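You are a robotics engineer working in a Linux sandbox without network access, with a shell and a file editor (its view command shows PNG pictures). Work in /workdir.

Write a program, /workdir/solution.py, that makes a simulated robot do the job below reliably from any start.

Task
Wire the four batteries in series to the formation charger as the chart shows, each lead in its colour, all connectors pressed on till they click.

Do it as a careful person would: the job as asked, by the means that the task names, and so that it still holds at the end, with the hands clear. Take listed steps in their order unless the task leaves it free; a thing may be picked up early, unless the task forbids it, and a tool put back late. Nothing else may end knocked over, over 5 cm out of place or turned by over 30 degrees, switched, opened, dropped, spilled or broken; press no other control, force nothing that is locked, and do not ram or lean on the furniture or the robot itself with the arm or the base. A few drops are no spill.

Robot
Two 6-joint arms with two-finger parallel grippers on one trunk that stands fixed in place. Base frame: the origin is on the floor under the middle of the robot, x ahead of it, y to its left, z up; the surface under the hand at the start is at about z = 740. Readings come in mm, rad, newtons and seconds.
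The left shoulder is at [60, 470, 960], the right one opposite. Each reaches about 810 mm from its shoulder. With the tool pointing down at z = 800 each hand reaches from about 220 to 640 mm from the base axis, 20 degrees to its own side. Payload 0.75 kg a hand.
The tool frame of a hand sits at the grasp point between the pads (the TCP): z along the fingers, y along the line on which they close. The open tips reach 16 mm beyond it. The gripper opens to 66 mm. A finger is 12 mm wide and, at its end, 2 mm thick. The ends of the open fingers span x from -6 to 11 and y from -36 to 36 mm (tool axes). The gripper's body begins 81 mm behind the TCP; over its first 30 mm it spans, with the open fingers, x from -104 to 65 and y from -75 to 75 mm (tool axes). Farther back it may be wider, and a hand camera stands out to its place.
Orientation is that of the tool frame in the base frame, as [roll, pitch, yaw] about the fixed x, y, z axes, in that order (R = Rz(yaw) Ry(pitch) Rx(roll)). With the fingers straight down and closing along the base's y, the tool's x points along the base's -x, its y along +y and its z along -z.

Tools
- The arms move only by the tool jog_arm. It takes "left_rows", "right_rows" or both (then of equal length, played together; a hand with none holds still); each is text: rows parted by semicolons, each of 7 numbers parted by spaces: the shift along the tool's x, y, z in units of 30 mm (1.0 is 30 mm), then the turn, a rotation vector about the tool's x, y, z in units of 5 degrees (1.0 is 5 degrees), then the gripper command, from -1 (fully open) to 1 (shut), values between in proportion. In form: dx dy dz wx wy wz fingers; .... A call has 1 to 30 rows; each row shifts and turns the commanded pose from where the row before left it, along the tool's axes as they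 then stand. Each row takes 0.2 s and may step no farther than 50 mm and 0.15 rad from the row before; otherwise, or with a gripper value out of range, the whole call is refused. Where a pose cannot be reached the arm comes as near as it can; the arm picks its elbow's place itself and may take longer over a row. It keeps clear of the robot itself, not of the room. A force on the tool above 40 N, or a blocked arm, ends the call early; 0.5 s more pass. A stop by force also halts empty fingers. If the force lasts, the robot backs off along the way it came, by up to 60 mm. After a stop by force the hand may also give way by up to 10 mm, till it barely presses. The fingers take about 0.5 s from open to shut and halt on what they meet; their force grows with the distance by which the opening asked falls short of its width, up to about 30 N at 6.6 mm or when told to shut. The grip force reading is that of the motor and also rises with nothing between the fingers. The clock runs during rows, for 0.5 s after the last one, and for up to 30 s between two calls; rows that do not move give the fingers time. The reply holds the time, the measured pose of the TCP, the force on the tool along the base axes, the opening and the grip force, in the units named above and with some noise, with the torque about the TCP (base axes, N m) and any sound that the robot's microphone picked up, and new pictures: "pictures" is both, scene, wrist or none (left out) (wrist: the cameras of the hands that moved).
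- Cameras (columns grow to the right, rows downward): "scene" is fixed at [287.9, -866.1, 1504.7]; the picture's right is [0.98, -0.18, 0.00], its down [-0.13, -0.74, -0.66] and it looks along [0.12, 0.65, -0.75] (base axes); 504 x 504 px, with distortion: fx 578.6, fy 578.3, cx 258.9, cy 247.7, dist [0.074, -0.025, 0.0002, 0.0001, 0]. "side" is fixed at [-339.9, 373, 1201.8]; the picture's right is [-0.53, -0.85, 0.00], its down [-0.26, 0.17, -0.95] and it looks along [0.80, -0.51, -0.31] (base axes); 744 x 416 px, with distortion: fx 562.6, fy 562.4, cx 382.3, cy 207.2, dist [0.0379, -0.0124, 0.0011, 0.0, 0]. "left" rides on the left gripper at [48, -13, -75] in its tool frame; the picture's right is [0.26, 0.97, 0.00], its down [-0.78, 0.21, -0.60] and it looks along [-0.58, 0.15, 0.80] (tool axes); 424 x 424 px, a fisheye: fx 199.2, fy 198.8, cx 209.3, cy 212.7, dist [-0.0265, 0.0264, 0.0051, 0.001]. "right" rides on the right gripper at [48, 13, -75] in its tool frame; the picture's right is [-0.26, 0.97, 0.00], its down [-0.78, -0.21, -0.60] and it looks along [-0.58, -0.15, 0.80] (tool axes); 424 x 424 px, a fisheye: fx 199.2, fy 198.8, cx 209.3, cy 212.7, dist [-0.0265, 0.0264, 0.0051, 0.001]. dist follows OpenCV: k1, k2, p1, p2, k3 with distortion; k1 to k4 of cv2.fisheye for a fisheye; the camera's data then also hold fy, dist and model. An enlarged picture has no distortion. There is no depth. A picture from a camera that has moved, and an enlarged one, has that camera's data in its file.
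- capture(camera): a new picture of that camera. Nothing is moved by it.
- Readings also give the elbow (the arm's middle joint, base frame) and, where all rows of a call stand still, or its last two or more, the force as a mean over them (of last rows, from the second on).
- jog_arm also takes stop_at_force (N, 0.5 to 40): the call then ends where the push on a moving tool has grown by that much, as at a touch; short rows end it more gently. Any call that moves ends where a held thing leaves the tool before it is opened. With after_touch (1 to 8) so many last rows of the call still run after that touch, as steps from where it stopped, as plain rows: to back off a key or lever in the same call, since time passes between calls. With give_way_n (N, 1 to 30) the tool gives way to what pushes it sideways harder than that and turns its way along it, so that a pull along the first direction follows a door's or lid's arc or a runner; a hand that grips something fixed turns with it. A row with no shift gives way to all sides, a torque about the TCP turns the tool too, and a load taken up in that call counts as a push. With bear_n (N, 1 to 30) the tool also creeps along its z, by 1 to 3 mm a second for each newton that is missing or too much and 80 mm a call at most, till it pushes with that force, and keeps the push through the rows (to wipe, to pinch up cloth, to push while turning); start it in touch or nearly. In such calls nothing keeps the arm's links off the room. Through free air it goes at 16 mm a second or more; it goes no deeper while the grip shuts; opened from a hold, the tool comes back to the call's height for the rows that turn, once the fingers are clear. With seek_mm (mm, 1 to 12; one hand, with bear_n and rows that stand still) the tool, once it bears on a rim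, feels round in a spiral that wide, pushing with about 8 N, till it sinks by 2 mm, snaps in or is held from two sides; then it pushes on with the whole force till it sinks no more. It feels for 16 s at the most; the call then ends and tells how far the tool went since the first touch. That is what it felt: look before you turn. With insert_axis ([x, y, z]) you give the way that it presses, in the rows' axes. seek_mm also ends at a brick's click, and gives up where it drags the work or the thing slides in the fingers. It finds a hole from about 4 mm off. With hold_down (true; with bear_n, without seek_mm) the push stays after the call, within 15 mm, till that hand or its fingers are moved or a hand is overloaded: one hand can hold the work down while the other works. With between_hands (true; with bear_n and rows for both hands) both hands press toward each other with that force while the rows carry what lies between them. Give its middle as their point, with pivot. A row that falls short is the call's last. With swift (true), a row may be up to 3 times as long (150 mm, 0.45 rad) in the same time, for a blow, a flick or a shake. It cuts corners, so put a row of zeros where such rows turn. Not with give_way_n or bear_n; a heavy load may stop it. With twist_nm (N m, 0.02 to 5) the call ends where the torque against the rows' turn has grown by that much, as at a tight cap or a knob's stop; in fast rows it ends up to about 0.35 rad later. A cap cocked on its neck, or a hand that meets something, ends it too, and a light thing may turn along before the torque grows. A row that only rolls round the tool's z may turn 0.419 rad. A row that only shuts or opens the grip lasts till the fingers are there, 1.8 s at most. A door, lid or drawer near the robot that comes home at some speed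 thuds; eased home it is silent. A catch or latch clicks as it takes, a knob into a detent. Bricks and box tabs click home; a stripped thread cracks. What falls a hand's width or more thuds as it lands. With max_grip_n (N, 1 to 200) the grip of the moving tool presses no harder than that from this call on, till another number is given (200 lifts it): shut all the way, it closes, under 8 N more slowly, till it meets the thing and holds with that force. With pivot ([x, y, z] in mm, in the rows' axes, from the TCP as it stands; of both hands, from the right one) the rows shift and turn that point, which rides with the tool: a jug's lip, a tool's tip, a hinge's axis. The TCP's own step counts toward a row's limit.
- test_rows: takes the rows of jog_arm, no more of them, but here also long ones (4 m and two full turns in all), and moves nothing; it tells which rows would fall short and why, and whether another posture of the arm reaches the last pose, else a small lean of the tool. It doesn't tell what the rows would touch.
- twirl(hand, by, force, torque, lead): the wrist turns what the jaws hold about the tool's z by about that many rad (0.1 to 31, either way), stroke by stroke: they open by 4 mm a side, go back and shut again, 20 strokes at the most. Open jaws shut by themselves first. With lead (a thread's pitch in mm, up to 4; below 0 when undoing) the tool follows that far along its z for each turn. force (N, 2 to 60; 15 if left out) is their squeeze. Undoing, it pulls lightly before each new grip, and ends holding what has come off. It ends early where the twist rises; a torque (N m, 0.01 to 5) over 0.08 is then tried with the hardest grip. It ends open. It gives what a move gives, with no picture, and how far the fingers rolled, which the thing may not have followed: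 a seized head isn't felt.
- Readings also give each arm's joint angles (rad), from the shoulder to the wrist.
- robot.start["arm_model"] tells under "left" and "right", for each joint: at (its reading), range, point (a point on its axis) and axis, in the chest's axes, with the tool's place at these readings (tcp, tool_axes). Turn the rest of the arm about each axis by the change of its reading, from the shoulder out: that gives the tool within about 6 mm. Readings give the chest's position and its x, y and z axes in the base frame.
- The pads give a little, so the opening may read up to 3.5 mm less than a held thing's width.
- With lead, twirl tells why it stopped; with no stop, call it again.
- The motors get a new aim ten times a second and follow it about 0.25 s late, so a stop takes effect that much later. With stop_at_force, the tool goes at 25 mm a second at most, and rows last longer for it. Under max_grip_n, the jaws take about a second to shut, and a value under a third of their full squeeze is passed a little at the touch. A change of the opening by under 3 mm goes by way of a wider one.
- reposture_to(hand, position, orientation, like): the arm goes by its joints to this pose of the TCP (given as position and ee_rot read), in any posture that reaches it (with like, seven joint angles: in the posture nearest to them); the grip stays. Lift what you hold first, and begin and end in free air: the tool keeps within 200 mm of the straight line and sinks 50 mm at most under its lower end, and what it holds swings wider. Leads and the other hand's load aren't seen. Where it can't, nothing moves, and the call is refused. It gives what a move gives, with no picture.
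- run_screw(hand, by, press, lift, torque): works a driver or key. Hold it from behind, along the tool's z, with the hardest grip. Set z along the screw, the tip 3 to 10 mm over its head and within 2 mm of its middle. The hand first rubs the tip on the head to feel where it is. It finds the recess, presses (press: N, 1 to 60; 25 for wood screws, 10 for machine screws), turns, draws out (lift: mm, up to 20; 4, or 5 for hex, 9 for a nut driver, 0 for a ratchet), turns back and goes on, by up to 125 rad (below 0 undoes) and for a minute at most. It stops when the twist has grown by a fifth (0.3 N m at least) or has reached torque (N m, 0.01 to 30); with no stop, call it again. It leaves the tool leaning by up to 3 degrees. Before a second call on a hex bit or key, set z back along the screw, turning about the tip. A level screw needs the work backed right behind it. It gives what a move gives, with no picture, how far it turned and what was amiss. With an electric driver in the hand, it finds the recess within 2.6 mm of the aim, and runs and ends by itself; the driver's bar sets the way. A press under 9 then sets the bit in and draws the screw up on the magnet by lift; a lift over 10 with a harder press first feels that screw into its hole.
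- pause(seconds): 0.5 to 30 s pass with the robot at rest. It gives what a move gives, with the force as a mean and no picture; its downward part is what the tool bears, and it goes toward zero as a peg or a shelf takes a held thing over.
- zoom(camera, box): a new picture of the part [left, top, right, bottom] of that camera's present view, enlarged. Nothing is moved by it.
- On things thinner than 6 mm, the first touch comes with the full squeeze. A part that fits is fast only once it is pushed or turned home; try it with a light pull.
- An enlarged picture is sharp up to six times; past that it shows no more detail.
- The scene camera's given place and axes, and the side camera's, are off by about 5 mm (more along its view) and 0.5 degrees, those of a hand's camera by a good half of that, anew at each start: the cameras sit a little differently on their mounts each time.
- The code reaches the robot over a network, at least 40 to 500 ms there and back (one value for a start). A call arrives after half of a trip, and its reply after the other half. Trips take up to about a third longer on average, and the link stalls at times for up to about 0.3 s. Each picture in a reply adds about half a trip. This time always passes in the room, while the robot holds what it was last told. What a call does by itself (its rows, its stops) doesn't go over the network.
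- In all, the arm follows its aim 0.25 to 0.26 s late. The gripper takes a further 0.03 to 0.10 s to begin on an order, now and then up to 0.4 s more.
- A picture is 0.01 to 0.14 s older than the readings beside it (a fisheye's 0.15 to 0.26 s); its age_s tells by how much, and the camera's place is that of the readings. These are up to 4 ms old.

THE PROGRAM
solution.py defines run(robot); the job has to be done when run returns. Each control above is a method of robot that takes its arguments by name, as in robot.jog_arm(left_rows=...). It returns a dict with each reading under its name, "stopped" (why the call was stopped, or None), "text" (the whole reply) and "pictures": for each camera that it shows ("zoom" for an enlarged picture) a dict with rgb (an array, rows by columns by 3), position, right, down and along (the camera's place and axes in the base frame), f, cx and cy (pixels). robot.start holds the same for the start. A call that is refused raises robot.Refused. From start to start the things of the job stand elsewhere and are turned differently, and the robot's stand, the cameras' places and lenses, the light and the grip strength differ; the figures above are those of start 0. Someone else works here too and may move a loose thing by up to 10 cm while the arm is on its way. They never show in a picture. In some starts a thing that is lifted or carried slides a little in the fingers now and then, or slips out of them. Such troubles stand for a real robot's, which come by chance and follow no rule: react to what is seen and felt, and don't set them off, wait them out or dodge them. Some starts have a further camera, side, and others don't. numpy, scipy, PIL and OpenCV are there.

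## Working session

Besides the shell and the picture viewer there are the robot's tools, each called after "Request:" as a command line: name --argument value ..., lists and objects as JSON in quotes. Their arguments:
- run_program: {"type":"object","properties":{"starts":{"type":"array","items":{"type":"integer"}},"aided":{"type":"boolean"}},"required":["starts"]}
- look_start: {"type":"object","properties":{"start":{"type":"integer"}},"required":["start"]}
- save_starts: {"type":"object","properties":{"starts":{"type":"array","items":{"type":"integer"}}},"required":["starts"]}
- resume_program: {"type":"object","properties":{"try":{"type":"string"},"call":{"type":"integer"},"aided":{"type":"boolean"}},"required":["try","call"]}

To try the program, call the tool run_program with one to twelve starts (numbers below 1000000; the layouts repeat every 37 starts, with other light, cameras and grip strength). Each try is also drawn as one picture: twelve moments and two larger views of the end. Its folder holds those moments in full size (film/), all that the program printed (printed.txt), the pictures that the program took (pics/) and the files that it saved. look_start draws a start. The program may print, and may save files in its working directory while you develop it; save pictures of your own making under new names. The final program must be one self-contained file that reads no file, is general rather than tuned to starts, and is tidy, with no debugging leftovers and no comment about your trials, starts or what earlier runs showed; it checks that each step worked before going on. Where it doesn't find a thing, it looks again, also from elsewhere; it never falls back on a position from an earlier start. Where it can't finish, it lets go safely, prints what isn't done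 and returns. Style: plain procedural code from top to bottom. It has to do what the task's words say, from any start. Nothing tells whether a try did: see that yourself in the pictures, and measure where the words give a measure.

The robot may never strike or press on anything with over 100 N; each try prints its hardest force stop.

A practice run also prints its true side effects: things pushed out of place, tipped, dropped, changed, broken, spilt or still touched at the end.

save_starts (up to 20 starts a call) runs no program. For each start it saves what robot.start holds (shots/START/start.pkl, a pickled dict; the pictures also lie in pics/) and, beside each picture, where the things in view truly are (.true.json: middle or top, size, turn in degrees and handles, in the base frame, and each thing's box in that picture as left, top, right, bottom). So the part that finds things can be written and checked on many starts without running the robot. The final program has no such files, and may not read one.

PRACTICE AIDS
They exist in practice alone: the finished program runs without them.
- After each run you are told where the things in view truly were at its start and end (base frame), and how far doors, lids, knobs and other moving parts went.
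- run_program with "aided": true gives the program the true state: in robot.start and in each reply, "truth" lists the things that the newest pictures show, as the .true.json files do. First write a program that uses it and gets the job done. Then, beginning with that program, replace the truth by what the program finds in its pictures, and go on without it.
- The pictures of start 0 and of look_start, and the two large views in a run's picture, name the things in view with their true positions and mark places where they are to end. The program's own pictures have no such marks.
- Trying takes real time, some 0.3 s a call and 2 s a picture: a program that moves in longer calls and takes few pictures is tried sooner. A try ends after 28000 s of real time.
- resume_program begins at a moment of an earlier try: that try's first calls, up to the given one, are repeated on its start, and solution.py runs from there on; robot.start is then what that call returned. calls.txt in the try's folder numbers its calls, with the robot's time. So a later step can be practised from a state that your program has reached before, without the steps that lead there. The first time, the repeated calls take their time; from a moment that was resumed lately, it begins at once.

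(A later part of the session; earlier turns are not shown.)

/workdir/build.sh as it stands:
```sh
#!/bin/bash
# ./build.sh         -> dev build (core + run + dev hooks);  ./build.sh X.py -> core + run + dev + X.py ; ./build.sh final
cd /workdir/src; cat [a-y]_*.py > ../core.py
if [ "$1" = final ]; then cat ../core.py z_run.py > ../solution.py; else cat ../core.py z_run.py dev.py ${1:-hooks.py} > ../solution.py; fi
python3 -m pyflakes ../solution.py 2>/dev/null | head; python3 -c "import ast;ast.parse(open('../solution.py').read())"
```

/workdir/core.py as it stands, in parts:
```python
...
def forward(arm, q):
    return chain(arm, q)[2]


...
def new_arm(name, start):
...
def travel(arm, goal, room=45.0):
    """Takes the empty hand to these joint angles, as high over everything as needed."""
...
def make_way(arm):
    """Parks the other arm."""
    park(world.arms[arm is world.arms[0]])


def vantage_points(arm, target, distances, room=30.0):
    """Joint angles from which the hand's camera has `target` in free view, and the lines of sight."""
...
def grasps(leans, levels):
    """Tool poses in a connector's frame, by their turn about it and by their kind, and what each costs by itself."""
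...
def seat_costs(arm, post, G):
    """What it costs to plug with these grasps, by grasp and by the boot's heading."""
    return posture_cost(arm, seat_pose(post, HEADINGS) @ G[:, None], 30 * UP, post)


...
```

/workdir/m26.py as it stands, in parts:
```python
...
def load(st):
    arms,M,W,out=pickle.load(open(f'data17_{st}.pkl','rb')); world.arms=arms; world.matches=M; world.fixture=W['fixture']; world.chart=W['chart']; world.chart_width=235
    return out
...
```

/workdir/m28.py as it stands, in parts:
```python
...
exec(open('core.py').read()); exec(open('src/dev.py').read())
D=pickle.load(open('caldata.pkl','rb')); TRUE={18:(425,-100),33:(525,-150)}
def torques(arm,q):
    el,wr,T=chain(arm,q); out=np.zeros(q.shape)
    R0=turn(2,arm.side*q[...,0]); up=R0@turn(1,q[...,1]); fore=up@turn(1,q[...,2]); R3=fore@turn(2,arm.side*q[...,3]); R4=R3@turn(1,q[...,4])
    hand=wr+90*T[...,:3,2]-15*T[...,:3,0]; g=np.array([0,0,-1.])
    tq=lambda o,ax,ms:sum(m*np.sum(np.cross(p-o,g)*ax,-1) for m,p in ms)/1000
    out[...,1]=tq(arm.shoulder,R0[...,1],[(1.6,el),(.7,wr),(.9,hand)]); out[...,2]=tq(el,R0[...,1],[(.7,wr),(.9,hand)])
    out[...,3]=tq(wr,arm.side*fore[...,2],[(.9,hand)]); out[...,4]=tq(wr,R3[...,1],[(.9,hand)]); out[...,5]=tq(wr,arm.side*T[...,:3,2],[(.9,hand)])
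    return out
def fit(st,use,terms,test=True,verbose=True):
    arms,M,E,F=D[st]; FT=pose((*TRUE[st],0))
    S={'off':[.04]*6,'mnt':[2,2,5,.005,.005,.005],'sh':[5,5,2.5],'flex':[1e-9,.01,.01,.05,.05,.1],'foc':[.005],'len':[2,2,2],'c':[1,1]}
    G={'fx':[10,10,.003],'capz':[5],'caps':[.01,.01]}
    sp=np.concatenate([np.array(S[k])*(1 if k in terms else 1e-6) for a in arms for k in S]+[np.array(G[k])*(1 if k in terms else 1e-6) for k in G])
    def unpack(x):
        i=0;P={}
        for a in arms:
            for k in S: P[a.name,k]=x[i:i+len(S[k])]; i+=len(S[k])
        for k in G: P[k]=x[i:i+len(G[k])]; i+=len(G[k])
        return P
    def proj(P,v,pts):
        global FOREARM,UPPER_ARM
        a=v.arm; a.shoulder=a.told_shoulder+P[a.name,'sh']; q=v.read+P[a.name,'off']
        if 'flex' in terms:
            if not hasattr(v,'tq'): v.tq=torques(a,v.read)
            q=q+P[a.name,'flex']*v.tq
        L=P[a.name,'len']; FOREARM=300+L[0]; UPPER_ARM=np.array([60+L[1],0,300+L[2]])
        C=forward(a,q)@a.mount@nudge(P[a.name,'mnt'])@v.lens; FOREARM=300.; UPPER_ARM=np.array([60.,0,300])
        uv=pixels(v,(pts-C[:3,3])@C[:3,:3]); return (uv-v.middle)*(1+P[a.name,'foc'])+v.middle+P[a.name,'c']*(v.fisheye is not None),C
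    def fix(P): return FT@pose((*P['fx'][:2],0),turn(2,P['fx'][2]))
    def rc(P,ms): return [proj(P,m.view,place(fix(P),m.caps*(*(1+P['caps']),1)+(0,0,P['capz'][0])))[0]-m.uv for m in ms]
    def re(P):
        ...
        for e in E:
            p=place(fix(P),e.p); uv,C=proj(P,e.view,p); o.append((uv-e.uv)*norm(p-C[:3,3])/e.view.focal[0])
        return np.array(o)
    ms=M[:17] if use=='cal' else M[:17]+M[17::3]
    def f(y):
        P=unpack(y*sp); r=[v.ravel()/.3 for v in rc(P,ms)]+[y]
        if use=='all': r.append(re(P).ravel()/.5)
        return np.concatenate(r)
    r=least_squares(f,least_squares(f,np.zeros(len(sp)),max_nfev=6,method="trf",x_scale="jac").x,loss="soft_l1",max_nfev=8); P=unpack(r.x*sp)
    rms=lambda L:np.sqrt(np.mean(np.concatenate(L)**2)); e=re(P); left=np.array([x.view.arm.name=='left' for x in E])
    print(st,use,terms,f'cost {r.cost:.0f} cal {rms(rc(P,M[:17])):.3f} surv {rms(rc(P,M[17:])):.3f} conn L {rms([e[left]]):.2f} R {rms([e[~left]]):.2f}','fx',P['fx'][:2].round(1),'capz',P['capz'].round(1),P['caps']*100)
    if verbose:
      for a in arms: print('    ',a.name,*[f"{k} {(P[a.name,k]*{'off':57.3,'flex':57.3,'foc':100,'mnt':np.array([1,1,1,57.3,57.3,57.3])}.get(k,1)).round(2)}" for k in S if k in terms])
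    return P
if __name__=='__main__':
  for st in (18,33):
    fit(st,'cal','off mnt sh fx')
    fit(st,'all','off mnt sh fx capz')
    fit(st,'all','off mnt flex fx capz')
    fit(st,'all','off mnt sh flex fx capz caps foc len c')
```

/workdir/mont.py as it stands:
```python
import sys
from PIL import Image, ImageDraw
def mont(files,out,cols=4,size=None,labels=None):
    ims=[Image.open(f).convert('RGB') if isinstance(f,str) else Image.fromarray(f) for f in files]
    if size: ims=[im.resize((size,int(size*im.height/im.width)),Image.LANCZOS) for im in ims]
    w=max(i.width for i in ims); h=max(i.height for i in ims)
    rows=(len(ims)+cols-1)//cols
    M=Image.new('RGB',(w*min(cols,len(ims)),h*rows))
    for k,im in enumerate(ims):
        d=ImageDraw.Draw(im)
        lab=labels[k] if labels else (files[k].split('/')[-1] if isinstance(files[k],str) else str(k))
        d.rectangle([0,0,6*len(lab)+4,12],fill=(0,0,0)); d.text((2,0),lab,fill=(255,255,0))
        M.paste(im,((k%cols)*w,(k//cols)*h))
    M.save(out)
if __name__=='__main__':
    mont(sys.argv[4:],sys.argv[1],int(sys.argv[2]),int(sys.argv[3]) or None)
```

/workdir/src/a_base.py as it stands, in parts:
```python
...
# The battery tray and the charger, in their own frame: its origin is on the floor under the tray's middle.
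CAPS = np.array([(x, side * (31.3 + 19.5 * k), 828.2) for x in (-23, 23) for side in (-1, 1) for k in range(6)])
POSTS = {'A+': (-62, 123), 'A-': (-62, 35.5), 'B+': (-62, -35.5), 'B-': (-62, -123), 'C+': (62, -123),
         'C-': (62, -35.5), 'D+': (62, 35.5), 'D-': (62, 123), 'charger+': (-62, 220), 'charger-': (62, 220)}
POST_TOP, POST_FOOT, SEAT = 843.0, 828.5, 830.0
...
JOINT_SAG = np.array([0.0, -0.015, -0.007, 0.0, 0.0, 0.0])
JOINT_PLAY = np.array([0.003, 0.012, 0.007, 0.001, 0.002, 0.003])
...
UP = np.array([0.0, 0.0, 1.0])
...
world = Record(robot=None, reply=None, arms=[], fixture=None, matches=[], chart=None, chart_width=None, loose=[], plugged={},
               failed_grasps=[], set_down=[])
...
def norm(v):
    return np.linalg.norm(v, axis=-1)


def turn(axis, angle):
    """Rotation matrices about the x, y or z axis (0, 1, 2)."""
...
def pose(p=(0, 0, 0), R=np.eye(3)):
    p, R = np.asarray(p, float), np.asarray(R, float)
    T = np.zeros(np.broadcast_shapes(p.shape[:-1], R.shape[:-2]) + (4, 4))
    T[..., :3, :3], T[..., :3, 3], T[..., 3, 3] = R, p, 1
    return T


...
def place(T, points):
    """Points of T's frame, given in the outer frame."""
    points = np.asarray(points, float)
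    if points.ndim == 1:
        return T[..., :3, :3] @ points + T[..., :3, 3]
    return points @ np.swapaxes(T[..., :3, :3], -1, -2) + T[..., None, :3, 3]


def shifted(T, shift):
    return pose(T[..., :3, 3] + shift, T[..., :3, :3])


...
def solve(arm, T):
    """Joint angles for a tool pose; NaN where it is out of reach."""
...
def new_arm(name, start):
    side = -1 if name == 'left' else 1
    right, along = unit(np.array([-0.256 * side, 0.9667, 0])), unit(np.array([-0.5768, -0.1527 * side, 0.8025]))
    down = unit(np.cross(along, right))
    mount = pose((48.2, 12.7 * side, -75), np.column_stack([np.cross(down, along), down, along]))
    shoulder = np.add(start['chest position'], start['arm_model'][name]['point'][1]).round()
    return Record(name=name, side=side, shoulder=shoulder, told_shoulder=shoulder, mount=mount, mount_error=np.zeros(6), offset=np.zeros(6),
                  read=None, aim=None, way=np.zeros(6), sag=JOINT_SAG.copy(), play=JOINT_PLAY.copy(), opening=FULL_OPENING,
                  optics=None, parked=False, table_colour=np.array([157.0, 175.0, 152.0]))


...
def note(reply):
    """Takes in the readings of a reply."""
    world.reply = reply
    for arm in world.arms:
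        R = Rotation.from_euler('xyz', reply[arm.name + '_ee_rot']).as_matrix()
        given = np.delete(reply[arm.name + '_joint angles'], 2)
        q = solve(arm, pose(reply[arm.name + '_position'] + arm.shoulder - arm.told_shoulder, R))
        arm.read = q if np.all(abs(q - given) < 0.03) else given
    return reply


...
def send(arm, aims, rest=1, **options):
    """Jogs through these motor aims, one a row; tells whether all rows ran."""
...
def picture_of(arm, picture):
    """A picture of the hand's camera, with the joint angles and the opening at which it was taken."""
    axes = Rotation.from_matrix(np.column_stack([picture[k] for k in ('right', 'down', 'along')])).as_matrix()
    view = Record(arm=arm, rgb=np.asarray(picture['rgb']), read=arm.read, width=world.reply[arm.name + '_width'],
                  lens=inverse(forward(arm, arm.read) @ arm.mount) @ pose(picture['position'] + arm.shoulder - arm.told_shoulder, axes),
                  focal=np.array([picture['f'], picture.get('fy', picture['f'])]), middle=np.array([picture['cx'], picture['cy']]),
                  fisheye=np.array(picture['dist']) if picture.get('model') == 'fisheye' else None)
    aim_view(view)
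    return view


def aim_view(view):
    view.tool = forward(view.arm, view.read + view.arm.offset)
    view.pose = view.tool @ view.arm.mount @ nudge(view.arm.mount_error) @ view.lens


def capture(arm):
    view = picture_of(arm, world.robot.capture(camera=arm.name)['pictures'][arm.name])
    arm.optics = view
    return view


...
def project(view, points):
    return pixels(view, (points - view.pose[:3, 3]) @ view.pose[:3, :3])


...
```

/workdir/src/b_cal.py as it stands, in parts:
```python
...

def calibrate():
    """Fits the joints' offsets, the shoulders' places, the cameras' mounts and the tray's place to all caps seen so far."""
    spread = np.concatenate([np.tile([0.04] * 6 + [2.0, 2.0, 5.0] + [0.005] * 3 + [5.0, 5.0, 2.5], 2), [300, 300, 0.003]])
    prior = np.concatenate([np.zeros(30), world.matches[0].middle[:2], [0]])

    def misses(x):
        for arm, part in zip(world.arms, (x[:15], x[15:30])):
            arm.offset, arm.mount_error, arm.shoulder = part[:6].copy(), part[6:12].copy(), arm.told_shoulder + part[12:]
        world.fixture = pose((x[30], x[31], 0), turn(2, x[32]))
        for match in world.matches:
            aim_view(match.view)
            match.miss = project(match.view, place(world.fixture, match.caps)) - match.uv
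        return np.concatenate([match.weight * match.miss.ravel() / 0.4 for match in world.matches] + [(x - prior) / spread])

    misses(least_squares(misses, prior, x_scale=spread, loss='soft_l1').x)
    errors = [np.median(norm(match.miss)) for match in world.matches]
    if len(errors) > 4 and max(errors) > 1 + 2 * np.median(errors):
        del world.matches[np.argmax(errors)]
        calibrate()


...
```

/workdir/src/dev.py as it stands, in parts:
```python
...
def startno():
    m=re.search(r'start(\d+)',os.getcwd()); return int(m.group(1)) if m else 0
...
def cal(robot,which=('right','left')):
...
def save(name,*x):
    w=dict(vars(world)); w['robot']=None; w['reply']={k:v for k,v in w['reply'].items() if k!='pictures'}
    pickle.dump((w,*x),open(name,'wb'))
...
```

```bash
cd /workdir && python3 - <<'E'
s=open('m28.py').read()
a=s.index("    r=least_squares(f,"); b=s.index("    rms=lambda")
s=s[:a]+'''    y=np.zeros(len(sp)); act=np.where(sp>1e-4*0+np.array([1.1e-6*1e3 if v<1e-3 else 0 for v in sp])*0)[0]
    act=[i for i in range(len(sp)) if ON[i]]
    for it in range(7):
        r0=f(y); w=(1+r0**2)**-.25 if it>1 else np.ones(len(r0))
        if it<5: J=np.array([(f(y+1e-3*np.eye(len(y))[i])-r0)/1e-3 for i in act]).T
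        y[act]-=np.linalg.lstsq(J*w[:,None],r0*w,rcond=None)[0]
    r=Record(cost=np.sum(np.sqrt(1+f(y)**2)-1)); P=unpack(y*sp)
'''+s[b:]
s=s.replace("    def unpack(x):","    ON=np.concatenate([[k in terms]*len(S[k]) for a in arms for k in S]+[[k in terms]*len(G[k]) for k in G])\n    def unpack(x):")
s=s.replace("def fit(st,use,terms,test=True,verbose=True):","def fit(st,use,terms,test=True,verbose=True):\n    terms=terms.split()")
s=s.replace("+P[a.name,'c']*(v.fisheye is not None),C","-HALF+P[a.name,'c']*(v.fisheye is not None),C").replace("def torques","HALF=.5\ndef torques")
s=s.replace("print(st,use,terms,","print(st,use,' '.join(terms),").replace("'capz':[5]","'capz':[5]")
s=s[:s.index("if __name__")]+'''if __name__=='__main__':
  for st in (18,33):
    fit(st,'cal','off mnt sh fx')
    fit(st,'all','off mnt sh fx capz')
    fit(st,'all','off mnt flex fx capz')
    fit(st,'all','off mnt sh flex fx capz caps foc len c')
'''
open('m28.py','w').write(s)
E
time OMP_NUM_THREADS=1 python3 m28.py
```

```text
18 cal off mnt sh fx cost 82 cal 0.161 surv 0.624 conn L 1.04 R 1.28 fx [-2.6  1.9] capz [0.] [0. 0.]
     left off [-0.37  0.17 -0.05  0.49  0.92 -0.89] mnt [ 1.23  1.29  1.19 -0.25  0.11  0.07] sh [-0.45 -0.03 -0.52]
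     right off [ 0.18  0.43 -0.12  0.32  0.72 -1.14] mnt [-0.02  1.25 -1.82  0.09  0.23  0.13] sh [ 1.11 -0.44  0.62]
18 all off mnt sh fx capz cost 382 cal 0.188 surv 0.405 conn L 0.48 R 0.54 fx [-2.6  0.8] capz [2.] [0. 0.]
     left off [-0.21 -0.09  0.01  0.51  0.87 -0.74] mnt [ 1.27  0.75  1.9  -0.27  0.11  0.07] sh [ 0.65  0.63 -0.82]
     right off [ 0.03  0.32 -0.1   0.32  0.72 -1.29] mnt [ 0.95  1.4  -1.47  0.16  0.03 -0.02] sh [ 0.02 -0.86  1.96]
18 all off mnt flex fx capz cost 401 cal 0.187 surv 0.411 conn L 0.62 R 0.56 fx [-2.5  1.1] capz [1.9] [0. 0.]
     left off [-0.3   0.05  0.05  0.5   0.89 -0.8 ] mnt [ 1.44  1.2   1.42 -0.23  0.07  0.04] flex [-0.    0.04 -0.28 -0.74  0.69 -1.34]
     right off [-0.02  0.2  -0.16  0.31  0.79 -1.3 ] mnt [ 0.9   1.93 -2.27  0.17  0.02 -0.02] flex [-0.    0.02  0.13 -1.39 -2.86 -1.31]
18 all off mnt sh flex fx capz caps foc len c cost 367 cal 0.183 surv 0.408 conn L 0.46 R 0.52 fx [-2.6  0.6] capz [2.1] [-0.15  0.02]
     left off [-0.21 -0.46  0.19  0.51  0.92 -0.75] mnt [ 1.34  0.89  2.13 -0.19  0.08  0.05] sh [ 0.45  0.77 -0.33] flex [ 0.    0.29 -0.21 -1.05  0.19 -0.45] foc [-0.17] len [ 1.4  -0.12 -0.15] c [-0.05 -0.28]
     right off [ 0.03  0.28 -0.08  0.32  0.73 -1.28] mnt [ 0.94  1.63 -1.92  0.2   0.02 -0.03] sh [ 0.2  -0.94  1.43] flex [ 0.   -0.02 -0.05 -0.36 -0.91  4.47] foc [0.08] len [-0.12  0.01 -0.24] c [-0.04 -0.1 ]
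33 cal off mnt sh fx cost 88 cal 0.165 surv 0.493 conn L 1.89 R 1.47 fx [-2.3 -0.9] capz [0.] [0. 0.]
     left off [ 0.55  0.23 -0.19 -0.15 -1.18  3.98] mnt [-0.5  -0.15  1.58 -0.   -0.07 -0.08] sh [-1.56  3.66  0.2 ]
     right off [-0.37 -0.21 -0.13  1.49  1.56 -0.23] mnt [-0.82 -1.67  1.74  0.14  0.26  0.18] sh [ 2.21 -3.22 -3.86]
33 all off mnt sh fx capz cost 367 cal 0.207 surv 0.335 conn L 0.43 R 0.73 fx [-0.1 -0.1] capz [1.8] [0. 0.]
     left off [ 0.13  0.03 -0.21 -0.16 -1.13  3.52] mnt [-0.91 -0.04  1.32  0.    0.02 -0.01] sh [-3.91  1.08 -0.69]
     right off [-0.52 -0.03 -0.09  1.52  1.5  -0.22] mnt [-0.02 -1.76  1.75  0.14  0.07  0.05] sh [ 3.85 -1.   -0.2 ]
33 all off mnt flex fx capz cost 379 cal 0.208 surv 0.334 conn L 0.66 R 0.63 fx [-1.  -3.6] capz [2.2] [0. 0.]
     left off [ 0.51  0.18 -0.26 -0.19 -1.04  3.38] mnt [-0.54  0.54  0.77  0.05 -0.04 -0.06] flex [ 0.   -0.06  0.01  1.28  0.49  7.37]
     right off [-1.08  0.03  0.2   1.52  1.56 -0.24] mnt [-0.01 -1.45  1.4   0.17  0.06  0.04] flex [-0.    0.01 -0.79 -0.33 -0.44  9.12]
33 all off mnt sh flex fx capz caps foc len c cost 335 cal 0.191 surv 0.322 conn L 0.42 R 0.63 fx [-0.3 -0.2] capz [1.8] [-0.1  -0.14]
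     left off [ 0.12 -0.14 -0.19 -0.16 -1.09  3.48] mnt [-0.82 -0.14  1.75  0.01 -0.01 -0.03] sh [-4.15  0.96 -0.33] flex [-0.    0.1   0.07  0.38 -0.12  6.77] foc [-0.04] len [ 0.84 -0.08 -0.45] c [-0.07 -0.01]
     right off [-0.53  0.15  0.24  1.53  1.55 -0.22] mnt [-0.1  -1.29  1.35  0.14  0.04  0.03] sh [ 4.17 -0.85 -1.02] flex [-0.   -0.06 -1.07 -0.58 -0.43 11.81] foc [-0.02] len [-0.96 -0.03 -0.1 ] c [-0.15  0.11]
real	0m20.538s
user	0m20.349s
sys	0m0.096s
```

```bash
cd /workdir && python3 - <<'E'
import pickle,glob,numpy as np
exec(open('core.py').read())
np.set_printoptions(precision=4,suppress=True,linewidth=200)
for s in (0,1,4,7,9,12,17,18,21,33):
    st=pickle.load(open(f'shots/{s}/start.pkl','rb')); o=[]
    for h in('left','right'):
        a=new_arm(h,st); q=np.delete(st[h+'_joint angles'],2); o.append((forward(a,q)[:3,3]-st[h+'_position']).round(1))
    print(s,st['chest position'],np.array(st['chest axes'])[0],st['arm_model']['left']['point'][1],st['arm_model']['right']['point'][1],*o)
print(st['arm_model']['left'])
E
```

```text
0 [-0.1, -0.0, 959.9] [ 1.     -0.0004  0.    ] [60.0, 470.0, 0.0] [60.0, -470.0, 0.0] [ 0.2 -0.3  0.1] [-0.   0.4  0.3]
1 [0.0, 0.0, 960.3] [1. 0. 0.] [60.0, 470.0, 0.0] [60.0, -470.0, 0.0] [ 0.6 -0.2 -0.2] [ 0.   0.4 -0.1]
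4 [-0.1, -0.1, 960.0] [1. 0. 0.] [60.0, 470.0, 0.0] [60.0, -470.0, 0.0] [0.2 0.3 0.4] [0.2 0.4 0.5]
7 [-0.1, -0.1, 959.9] [ 1.     -0.0004  0.    ] [60.0, 470.0, 0.0] [60.0, -470.0, 0.0] [-0.1 -0.1  0.5] [ 0.8  0.6 -0.2]
9 [-0.1, -0.1, 960.1] [1. 0. 0.] [60.0, 470.0, 0.0] [60.0, -470.0, 0.0] [-0.5 -0.5  0. ] [0.1 0.1 0.3]
12 [0.1, -0.2, 960.0] [ 1.     -0.0004  0.    ] [60.0, 470.0, 0.0] [60.0, -470.0, 0.0] [ 0.5  0.1 -0.2] [ 0.4  0.5 -0.1]
17 [-0.0, 0.1, 959.9] [1. 0. 0.] [60.0, 470.0, 0.0] [60.0, -470.0, 0.0] [ 0.4 -0.5  0.2] [0.5 0.3 0.4]
18 [-0.1, 0.0, 959.9] [ 1.     -0.0004  0.    ] [60.0, 470.0, 0.0] [60.0, -470.0, 0.0] [0.2 0.1 0.2] [0.5 0.7 0.6]
21 [-0.0, 0.1, 960.1] [ 1.     -0.0004  0.    ] [60.0, 470.0, 0.0] [60.0, -470.0, 0.0] [-0.4 -0.1  0.5] [ 0.3  0.4 -0. ]
33 [-0.2, -0.0, 959.9] [ 1.     -0.0004  0.    ] [60.0, 470.0, 0.0] [60.0, -470.0, 0.0] [ 0.5 -0.  -0.1] [0.1 0.5 0.2]
{'at': [0.94963, 0.49882, 0.0, 0.94649, -0.00017, 1.71444, 0.94387], 'range': [[-3.05433, 3.05433], [-1.81514, 1.22173], [0.0, 0.0], [0.03491, 3.10669], [-3.05433, 3.05433], [-1.8326, 2.19911], [-3.05433, 3.05433]], 'point': [[60.0, 470.0, -48.0], [60.0, 470.0, 0.0], [60.0, 470.0, 0.0], [174.0, 310.7, 234.9], [289.4, 149.4, 260.0], [347.2, 68.7, 272.5], [346.1, 70.3, 167.8]], 'axis': [[0.0, 0.0, -1.0], [0.8132, 0.5819, 0.0], [0.0, 0.0, 0.0], [0.8132, 0.5819, 0.0], [-0.5773, 0.8069, -0.1251], [0.8132, 0.5819, 0.0002], [0.0105, -0.0149, 0.9998]], 'slides': [False, False, False, False, False, False, False], 'tcp': [345.1, 71.7, 72.8], 'tool_axes': [[-0.9999, 0.005, 0.0098], [0.0051, 0.9999, 0.0149], [-0.0097, 0.0149, -0.9998]]}
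```

```bash
cd /workdir && sed -i "s/10,10,.003/10,10,.03/; s/'fx',P\['fx'\]\[:2\].round(1)/'fx',(P['fx']*(1,1,57.3)).round(2)/; s/^D=pickle/CAPS[:,2]=830.1\nD=pickle/; s/m.caps\*(\*(1+P\['caps'\]),1)+(0,0,P\['capz'\]\[0\])/m.caps*(*(1+P['caps']),0)+(0,0,830.1+P['capz'][0])/" m28.py && cat > m29.py <<'E'
from m28 import *
for st in (18,33):
    fit(st,'cal','off mnt fx')
    fit(st,'cal','off mnt sh fx',verbose=False)
    fit(st,'surv','off mnt fx',verbose=False)
    fit(st,'surv','off mnt sh fx',verbose=False)
    fit(st,'all','off mnt fx capz')
E
OMP_NUM_THREADS=1 python3 m29.py
```

```text
18 cal off mnt fx cost 92 cal 0.171 surv 0.522 conn L 1.28 R 0.69 fx [-2.42  1.56 -0.09] capz [0.] [0. 0.]
     left off [-0.33  0.03 -0.02  0.49  0.93 -0.95] mnt [ 1.26  1.19  1.33 -0.25  0.11  0.07]
     right off [ 0.02  0.07 -0.04  0.32  0.74 -1.28] mnt [-0.08  1.13 -1.58  0.1   0.24  0.13]
18 cal off mnt sh fx cost 83 cal 0.161 surv 0.628 conn L 1.46 R 0.71 fx [-2.67  1.32 -0.14] capz [0.] [0. 0.]
18 surv off mnt fx cost 346 cal 0.199 surv 0.410 conn L 0.91 R 0.63 fx [-2.45  1.45  0.02] capz [0.] [0. 0.]
18 surv off mnt sh fx cost 317 cal 0.182 surv 0.398 conn L 0.81 R 0.63 fx [-2.58  1.07  0.04] capz [0.] [0. 0.]
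18 all off mnt fx capz cost 427 cal 0.202 surv 0.410 conn L 0.67 R 0.61 fx [-2.47  1.23  0.03] capz [-0.3] [0. 0.]
     left off [-0.32  0.08 -0.05  0.5   0.9  -0.79] mnt [ 1.37  1.19  1.56 -0.22  0.09  0.06]
     right off [-0.02  0.12 -0.07  0.32  0.77 -1.32] mnt [ 0.92  1.54 -1.61  0.17  0.03 -0.02]
33 cal off mnt fx cost 100 cal 0.180 surv 0.406 conn L 1.25 R 0.78 fx [-0.48 -4.04 -0.68] capz [0.] [0. 0.]
     left off [ 0.49  0.07 -0.18 -0.15 -1.14  3.32] mnt [-1.23  0.15  1.27  0.05  0.1   0.05]
     right off [-1.14  0.05 -0.18  1.5   1.56 -0.29] mnt [-0.61 -1.44  1.59  0.16  0.21  0.15]
33 cal off mnt sh fx cost 88 cal 0.165 surv 0.485 conn L 1.87 R 1.10 fx [-2.44 -1.88 -0.2 ] capz [0.] [0. 0.]
33 surv off mnt fx cost 307 cal 0.209 surv 0.349 conn L 1.28 R 0.75 fx [-0.53 -4.07 -0.69] capz [0.] [0. 0.]
33 surv off mnt sh fx cost 295 cal 0.200 surv 0.379 conn L 1.89 R 0.84 fx [-2.33 -2.16 -0.18] capz [0.] [0. 0.]
33 all off mnt fx capz cost 401 cal 0.219 surv 0.340 conn L 0.67 R 0.70 fx [-1.03 -3.6  -0.55] capz [0.] [0. 0.]
     left off [ 0.51  0.14 -0.24 -0.17 -1.07  3.43] mnt [-0.66  0.63  0.56  0.05 -0.02 -0.04]
     right off [-1.08  0.   -0.1   1.52  1.51 -0.24] mnt [ 0.01 -1.69  1.66  0.14  0.06  0.04]
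```

```bash
cd /workdir && ls runs/017_start33/pics | head -5; python3 - <<'E'
import re,glob
from mont import mont
calls=[l.split() for l in open('runs/017_start33/calls.txt')]
pics=sorted(glob.glob('runs/017_start33/pics/*.png')); print(len(pics),pics[:3],pics[-3:])
idx=[int(c[0]) for c in calls if c[-1] in('zoom','capture')]; print(len(idx))
off=len(pics)-len(idx); P=dict(zip(idx,pics[off:]))
mont([P[n] for n in (86,492,546,716,870,1136,1197,1537,1631,1257,1558,732)],'view/a.png',4,330)
left=[p for p in pics if 'left' in p]; mont(left[1:9],'view/b.png',4,380)
E
```

```text
000_left.json
000_left.png
000_right.json
000_right.png
000_scene.json
409 ['runs/017_start33/pics/000_left.png', 'runs/017_start33/pics/000_right.png', 'runs/017_start33/pics/000_scene.png'] ['runs/017_start33/pics/978_zoom.png', 'runs/017_start33/pics/980_zoom.png', 'runs/017_start33/pics/998_zoom.png']
405
```

View /workdir/view/a.png

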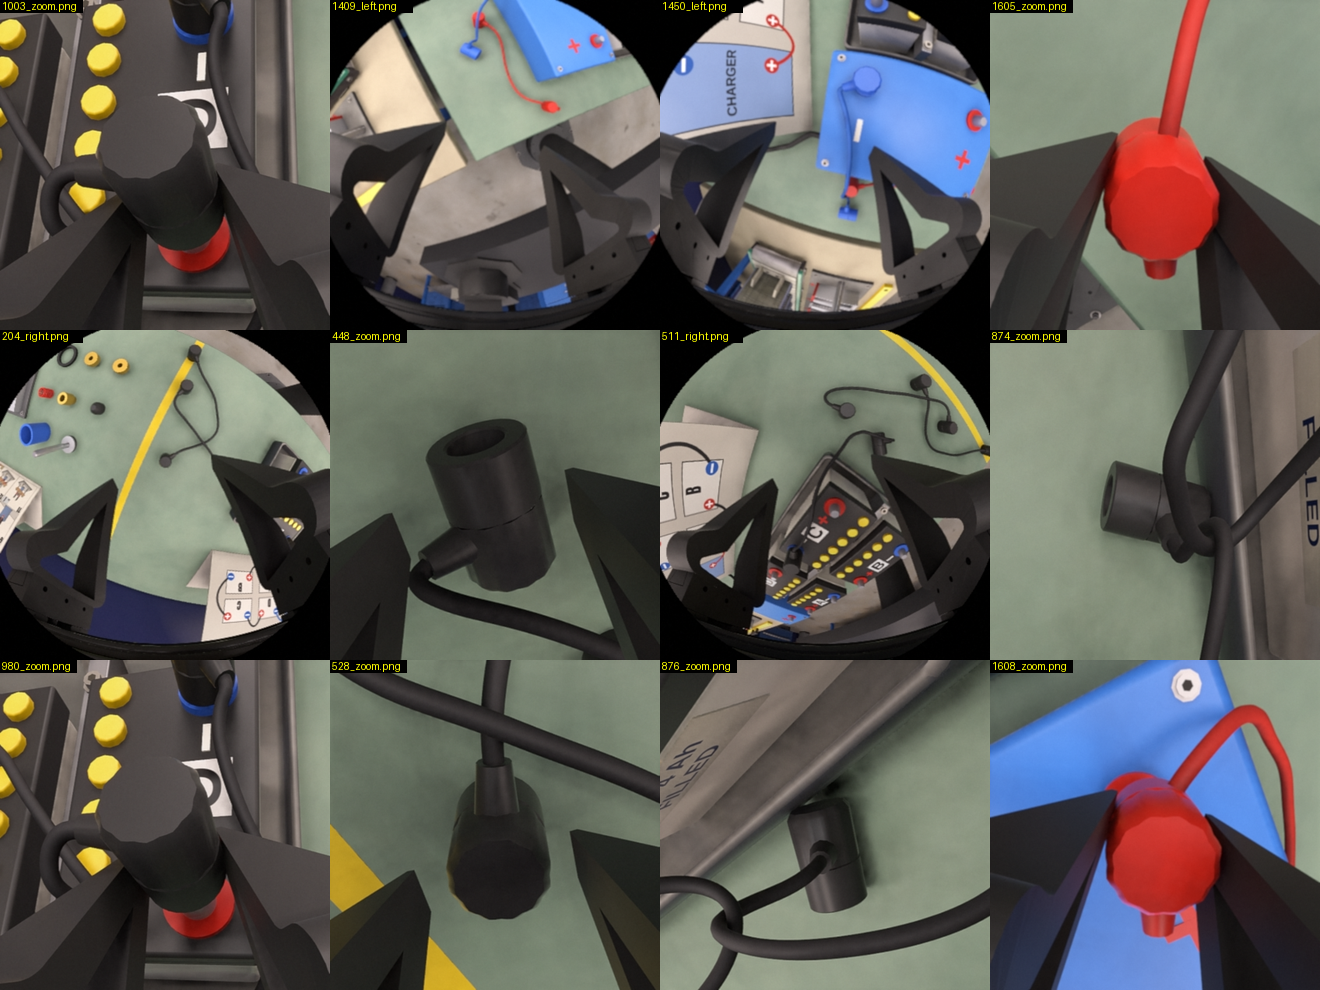

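View /workdir/view/b.png

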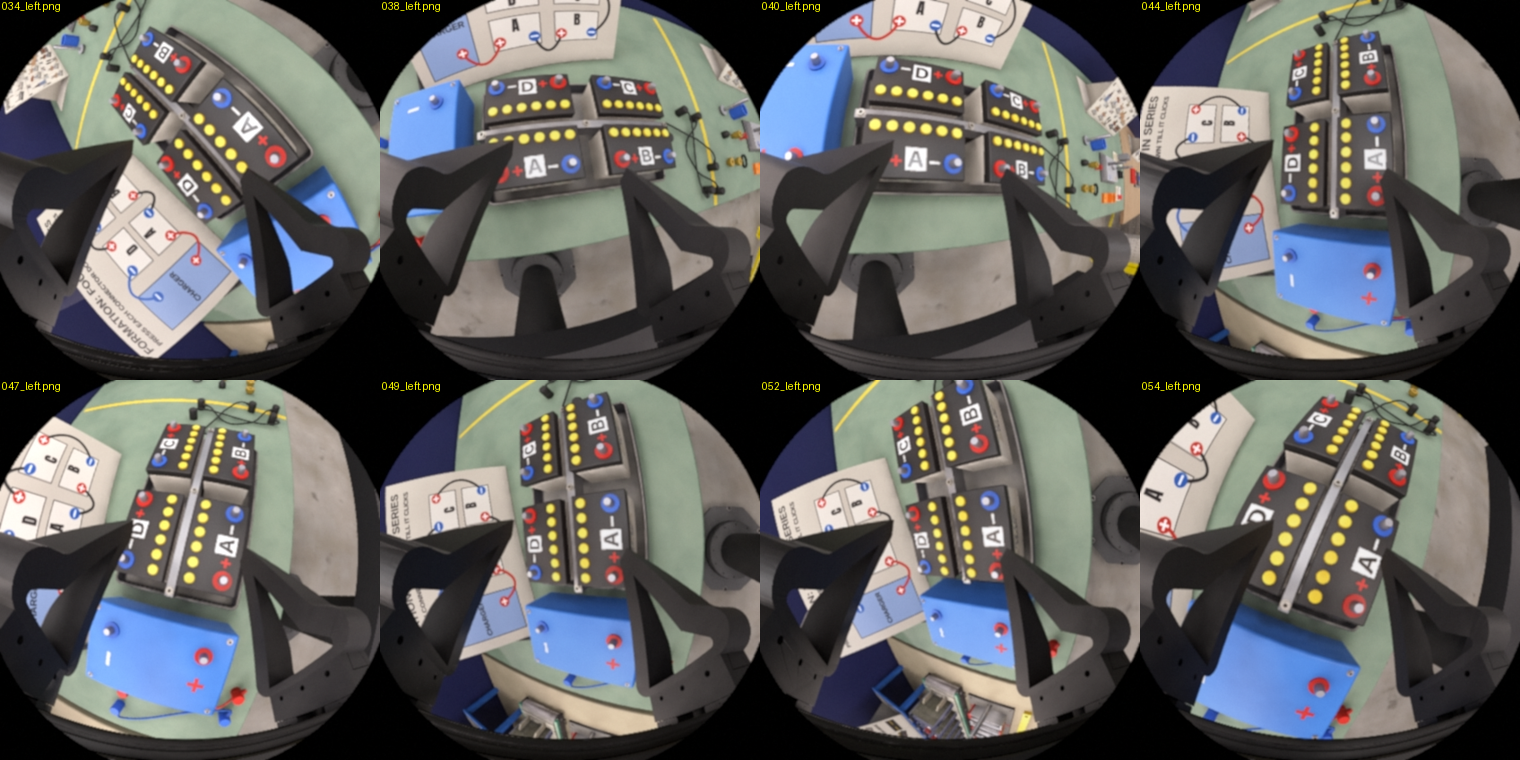

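```bash
cd /workdir && python3 - <<'E'
import re
s=open('src/a_base.py').read()
s=s.replace("19.5 * k), 828.2)","19.5 * k), 830.1)")
s=s.replace("""POSTS = {'A+': (-62, 123), 'A-': (-62, 35.5), 'B+': (-62, -35.5), 'B-': (-62, -123), 'C+': (62, -123),
         'C-': (62, -35.5), 'D+': (62, 35.5), 'D-': (62, 123),""","""POSTS = {'A+': (-62, 124), 'A-': (-62, 36), 'B+': (-62, -36), 'B-': (-62, -124), 'C+': (62, -124),
         'C-': (62, -36), 'D+': (62, 36), 'D-': (62, 124),""")
s=s.replace("shoulder=shoulder, told_shoulder=shoulder,","shoulder=shoulder,")
s=s.replace("pose(reply[arm.name + '_position'] + arm.shoulder - arm.told_shoulder, R)","pose(reply[arm.name + '_position'], R)")
s=s.replace("pose(picture['position'] + arm.shoulder - arm.told_shoulder, axes)","pose(picture['position'], axes)")
s=s.replace("middle=np.array([picture['cx'], picture['cy']]),","middle=np.array([picture['cx'], picture['cy']]) - 0.5,")
open('src/a_base.py','w').write(s)
s=open('src/b_cal.py').read()
a=s.index('def calibrate():'); b=s.index('    misses(least_squares(misses')
s=s[:a]+'''def calibrate():
    """Fits the joints' offsets, the cameras' mounts and the tray's place to all marks seen so far."""
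    spread = np.concatenate([np.tile([0.04] * 6 + [2.0, 2.0, 3.0] + [0.005] * 3, 2), [300, 300, 0.02]])
    prior = np.concatenate([np.zeros(24), world.matches[0].middle[:2], [0]])

    def misses(x):
        for arm, part in zip(world.arms, (x[:12], x[12:24])):
            arm.offset, arm.mount_error = part[:6].copy(), part[6:].copy()
        world.fixture = pose((x[24], x[25], 0), turn(2, x[26]))
        for match in world.matches:
            aim_view(match.view)
            match.miss = project(match.view, place(world.fixture, match.caps)) - match.uv
        return np.concatenate([match.weight * match.miss.ravel() / 0.4 for match in world.matches] + [(x - prior) / spread])

'''+s[b:]
open('src/b_cal.py','w').write(s)
E
cat > src/exp.py <<'E'
def slim(v):
    w=Record(**vars(v))
    for k in('maps','hand','reach','bare','gaps'): vars(w).pop(k,None)
    return w
def run(robot):
    import sys; sys.stdout=open('log.txt','w',buffering=1); t0=time.time()
    V=cal(robot); print('cpu',time.process_time(),time.time()-t0)
    L,R=world.arms; make_way(L)
    q,sight=vantage_points(L,place(world.fixture,(0,215,828)),[150,200],room=45)
    sc=q*(3,2,2,1,1.5,.6); ch=[np.argmin(sight[:,2])]; ok=(sight[:,2]<-.75)&(abs(q[:,5])<2.4)
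    for _ in range(3): ch.append((norm(sc[:,None]-sc[ch]).min(1)*ok).argmax())
    for k in ch:
        if travel(L,q[k],60): V.append(capture(L))
    save('cal.pkl',[slim(v) for v in V])
    rng=np.random.default_rng(startno()); arm=world.arms[startno()%2]; make_way(arm); D=[]
    for post in (('A+','charger-') if arm is L else ('B-','D+')):
        G=grasps([0,24,-24,44],[11]).poses[0]; c,Q=seat_costs(arm,post,G); i=np.unravel_index(np.argmin(c+rng.uniform(0,.5,c.shape)),c.shape)
        q0=solve(arm,shifted(forward(arm,Q[i]),45*UP))
        if not travel(arm,q0): continue
        q0=arm.read
        for k in range(24):
            if k%8<4: aim=q0+JOINT_SAG+rng.choice([-1,1],6)*(JOINT_PLAY*rng.uniform(.8,1.3,6)+rng.uniform(0,.012,6))
            else:
                d=rng.choice([-1,1],6)*rng.uniform(.0005,.004,6); aim=arm.read+d+JOINT_SAG+np.sign(d)*JOINT_PLAY
            rest=int(rng.choice([0,1,3])); before=arm.read; send(arm,[aim],rest); D.append((post,before,aim,rest,arm.read,world.reply['time']))
        before=arm.read; note(robot.pause(seconds=8)); D.append((post,before,arm.aim,40,arm.read,world.reply['time']))
    pickle.dump(D,open('fric.pkl','wb')); print('done',time.process_time(),time.time()-t0,world.reply['time'])
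E
./build.sh exp.py
```

```text
(no output)
```

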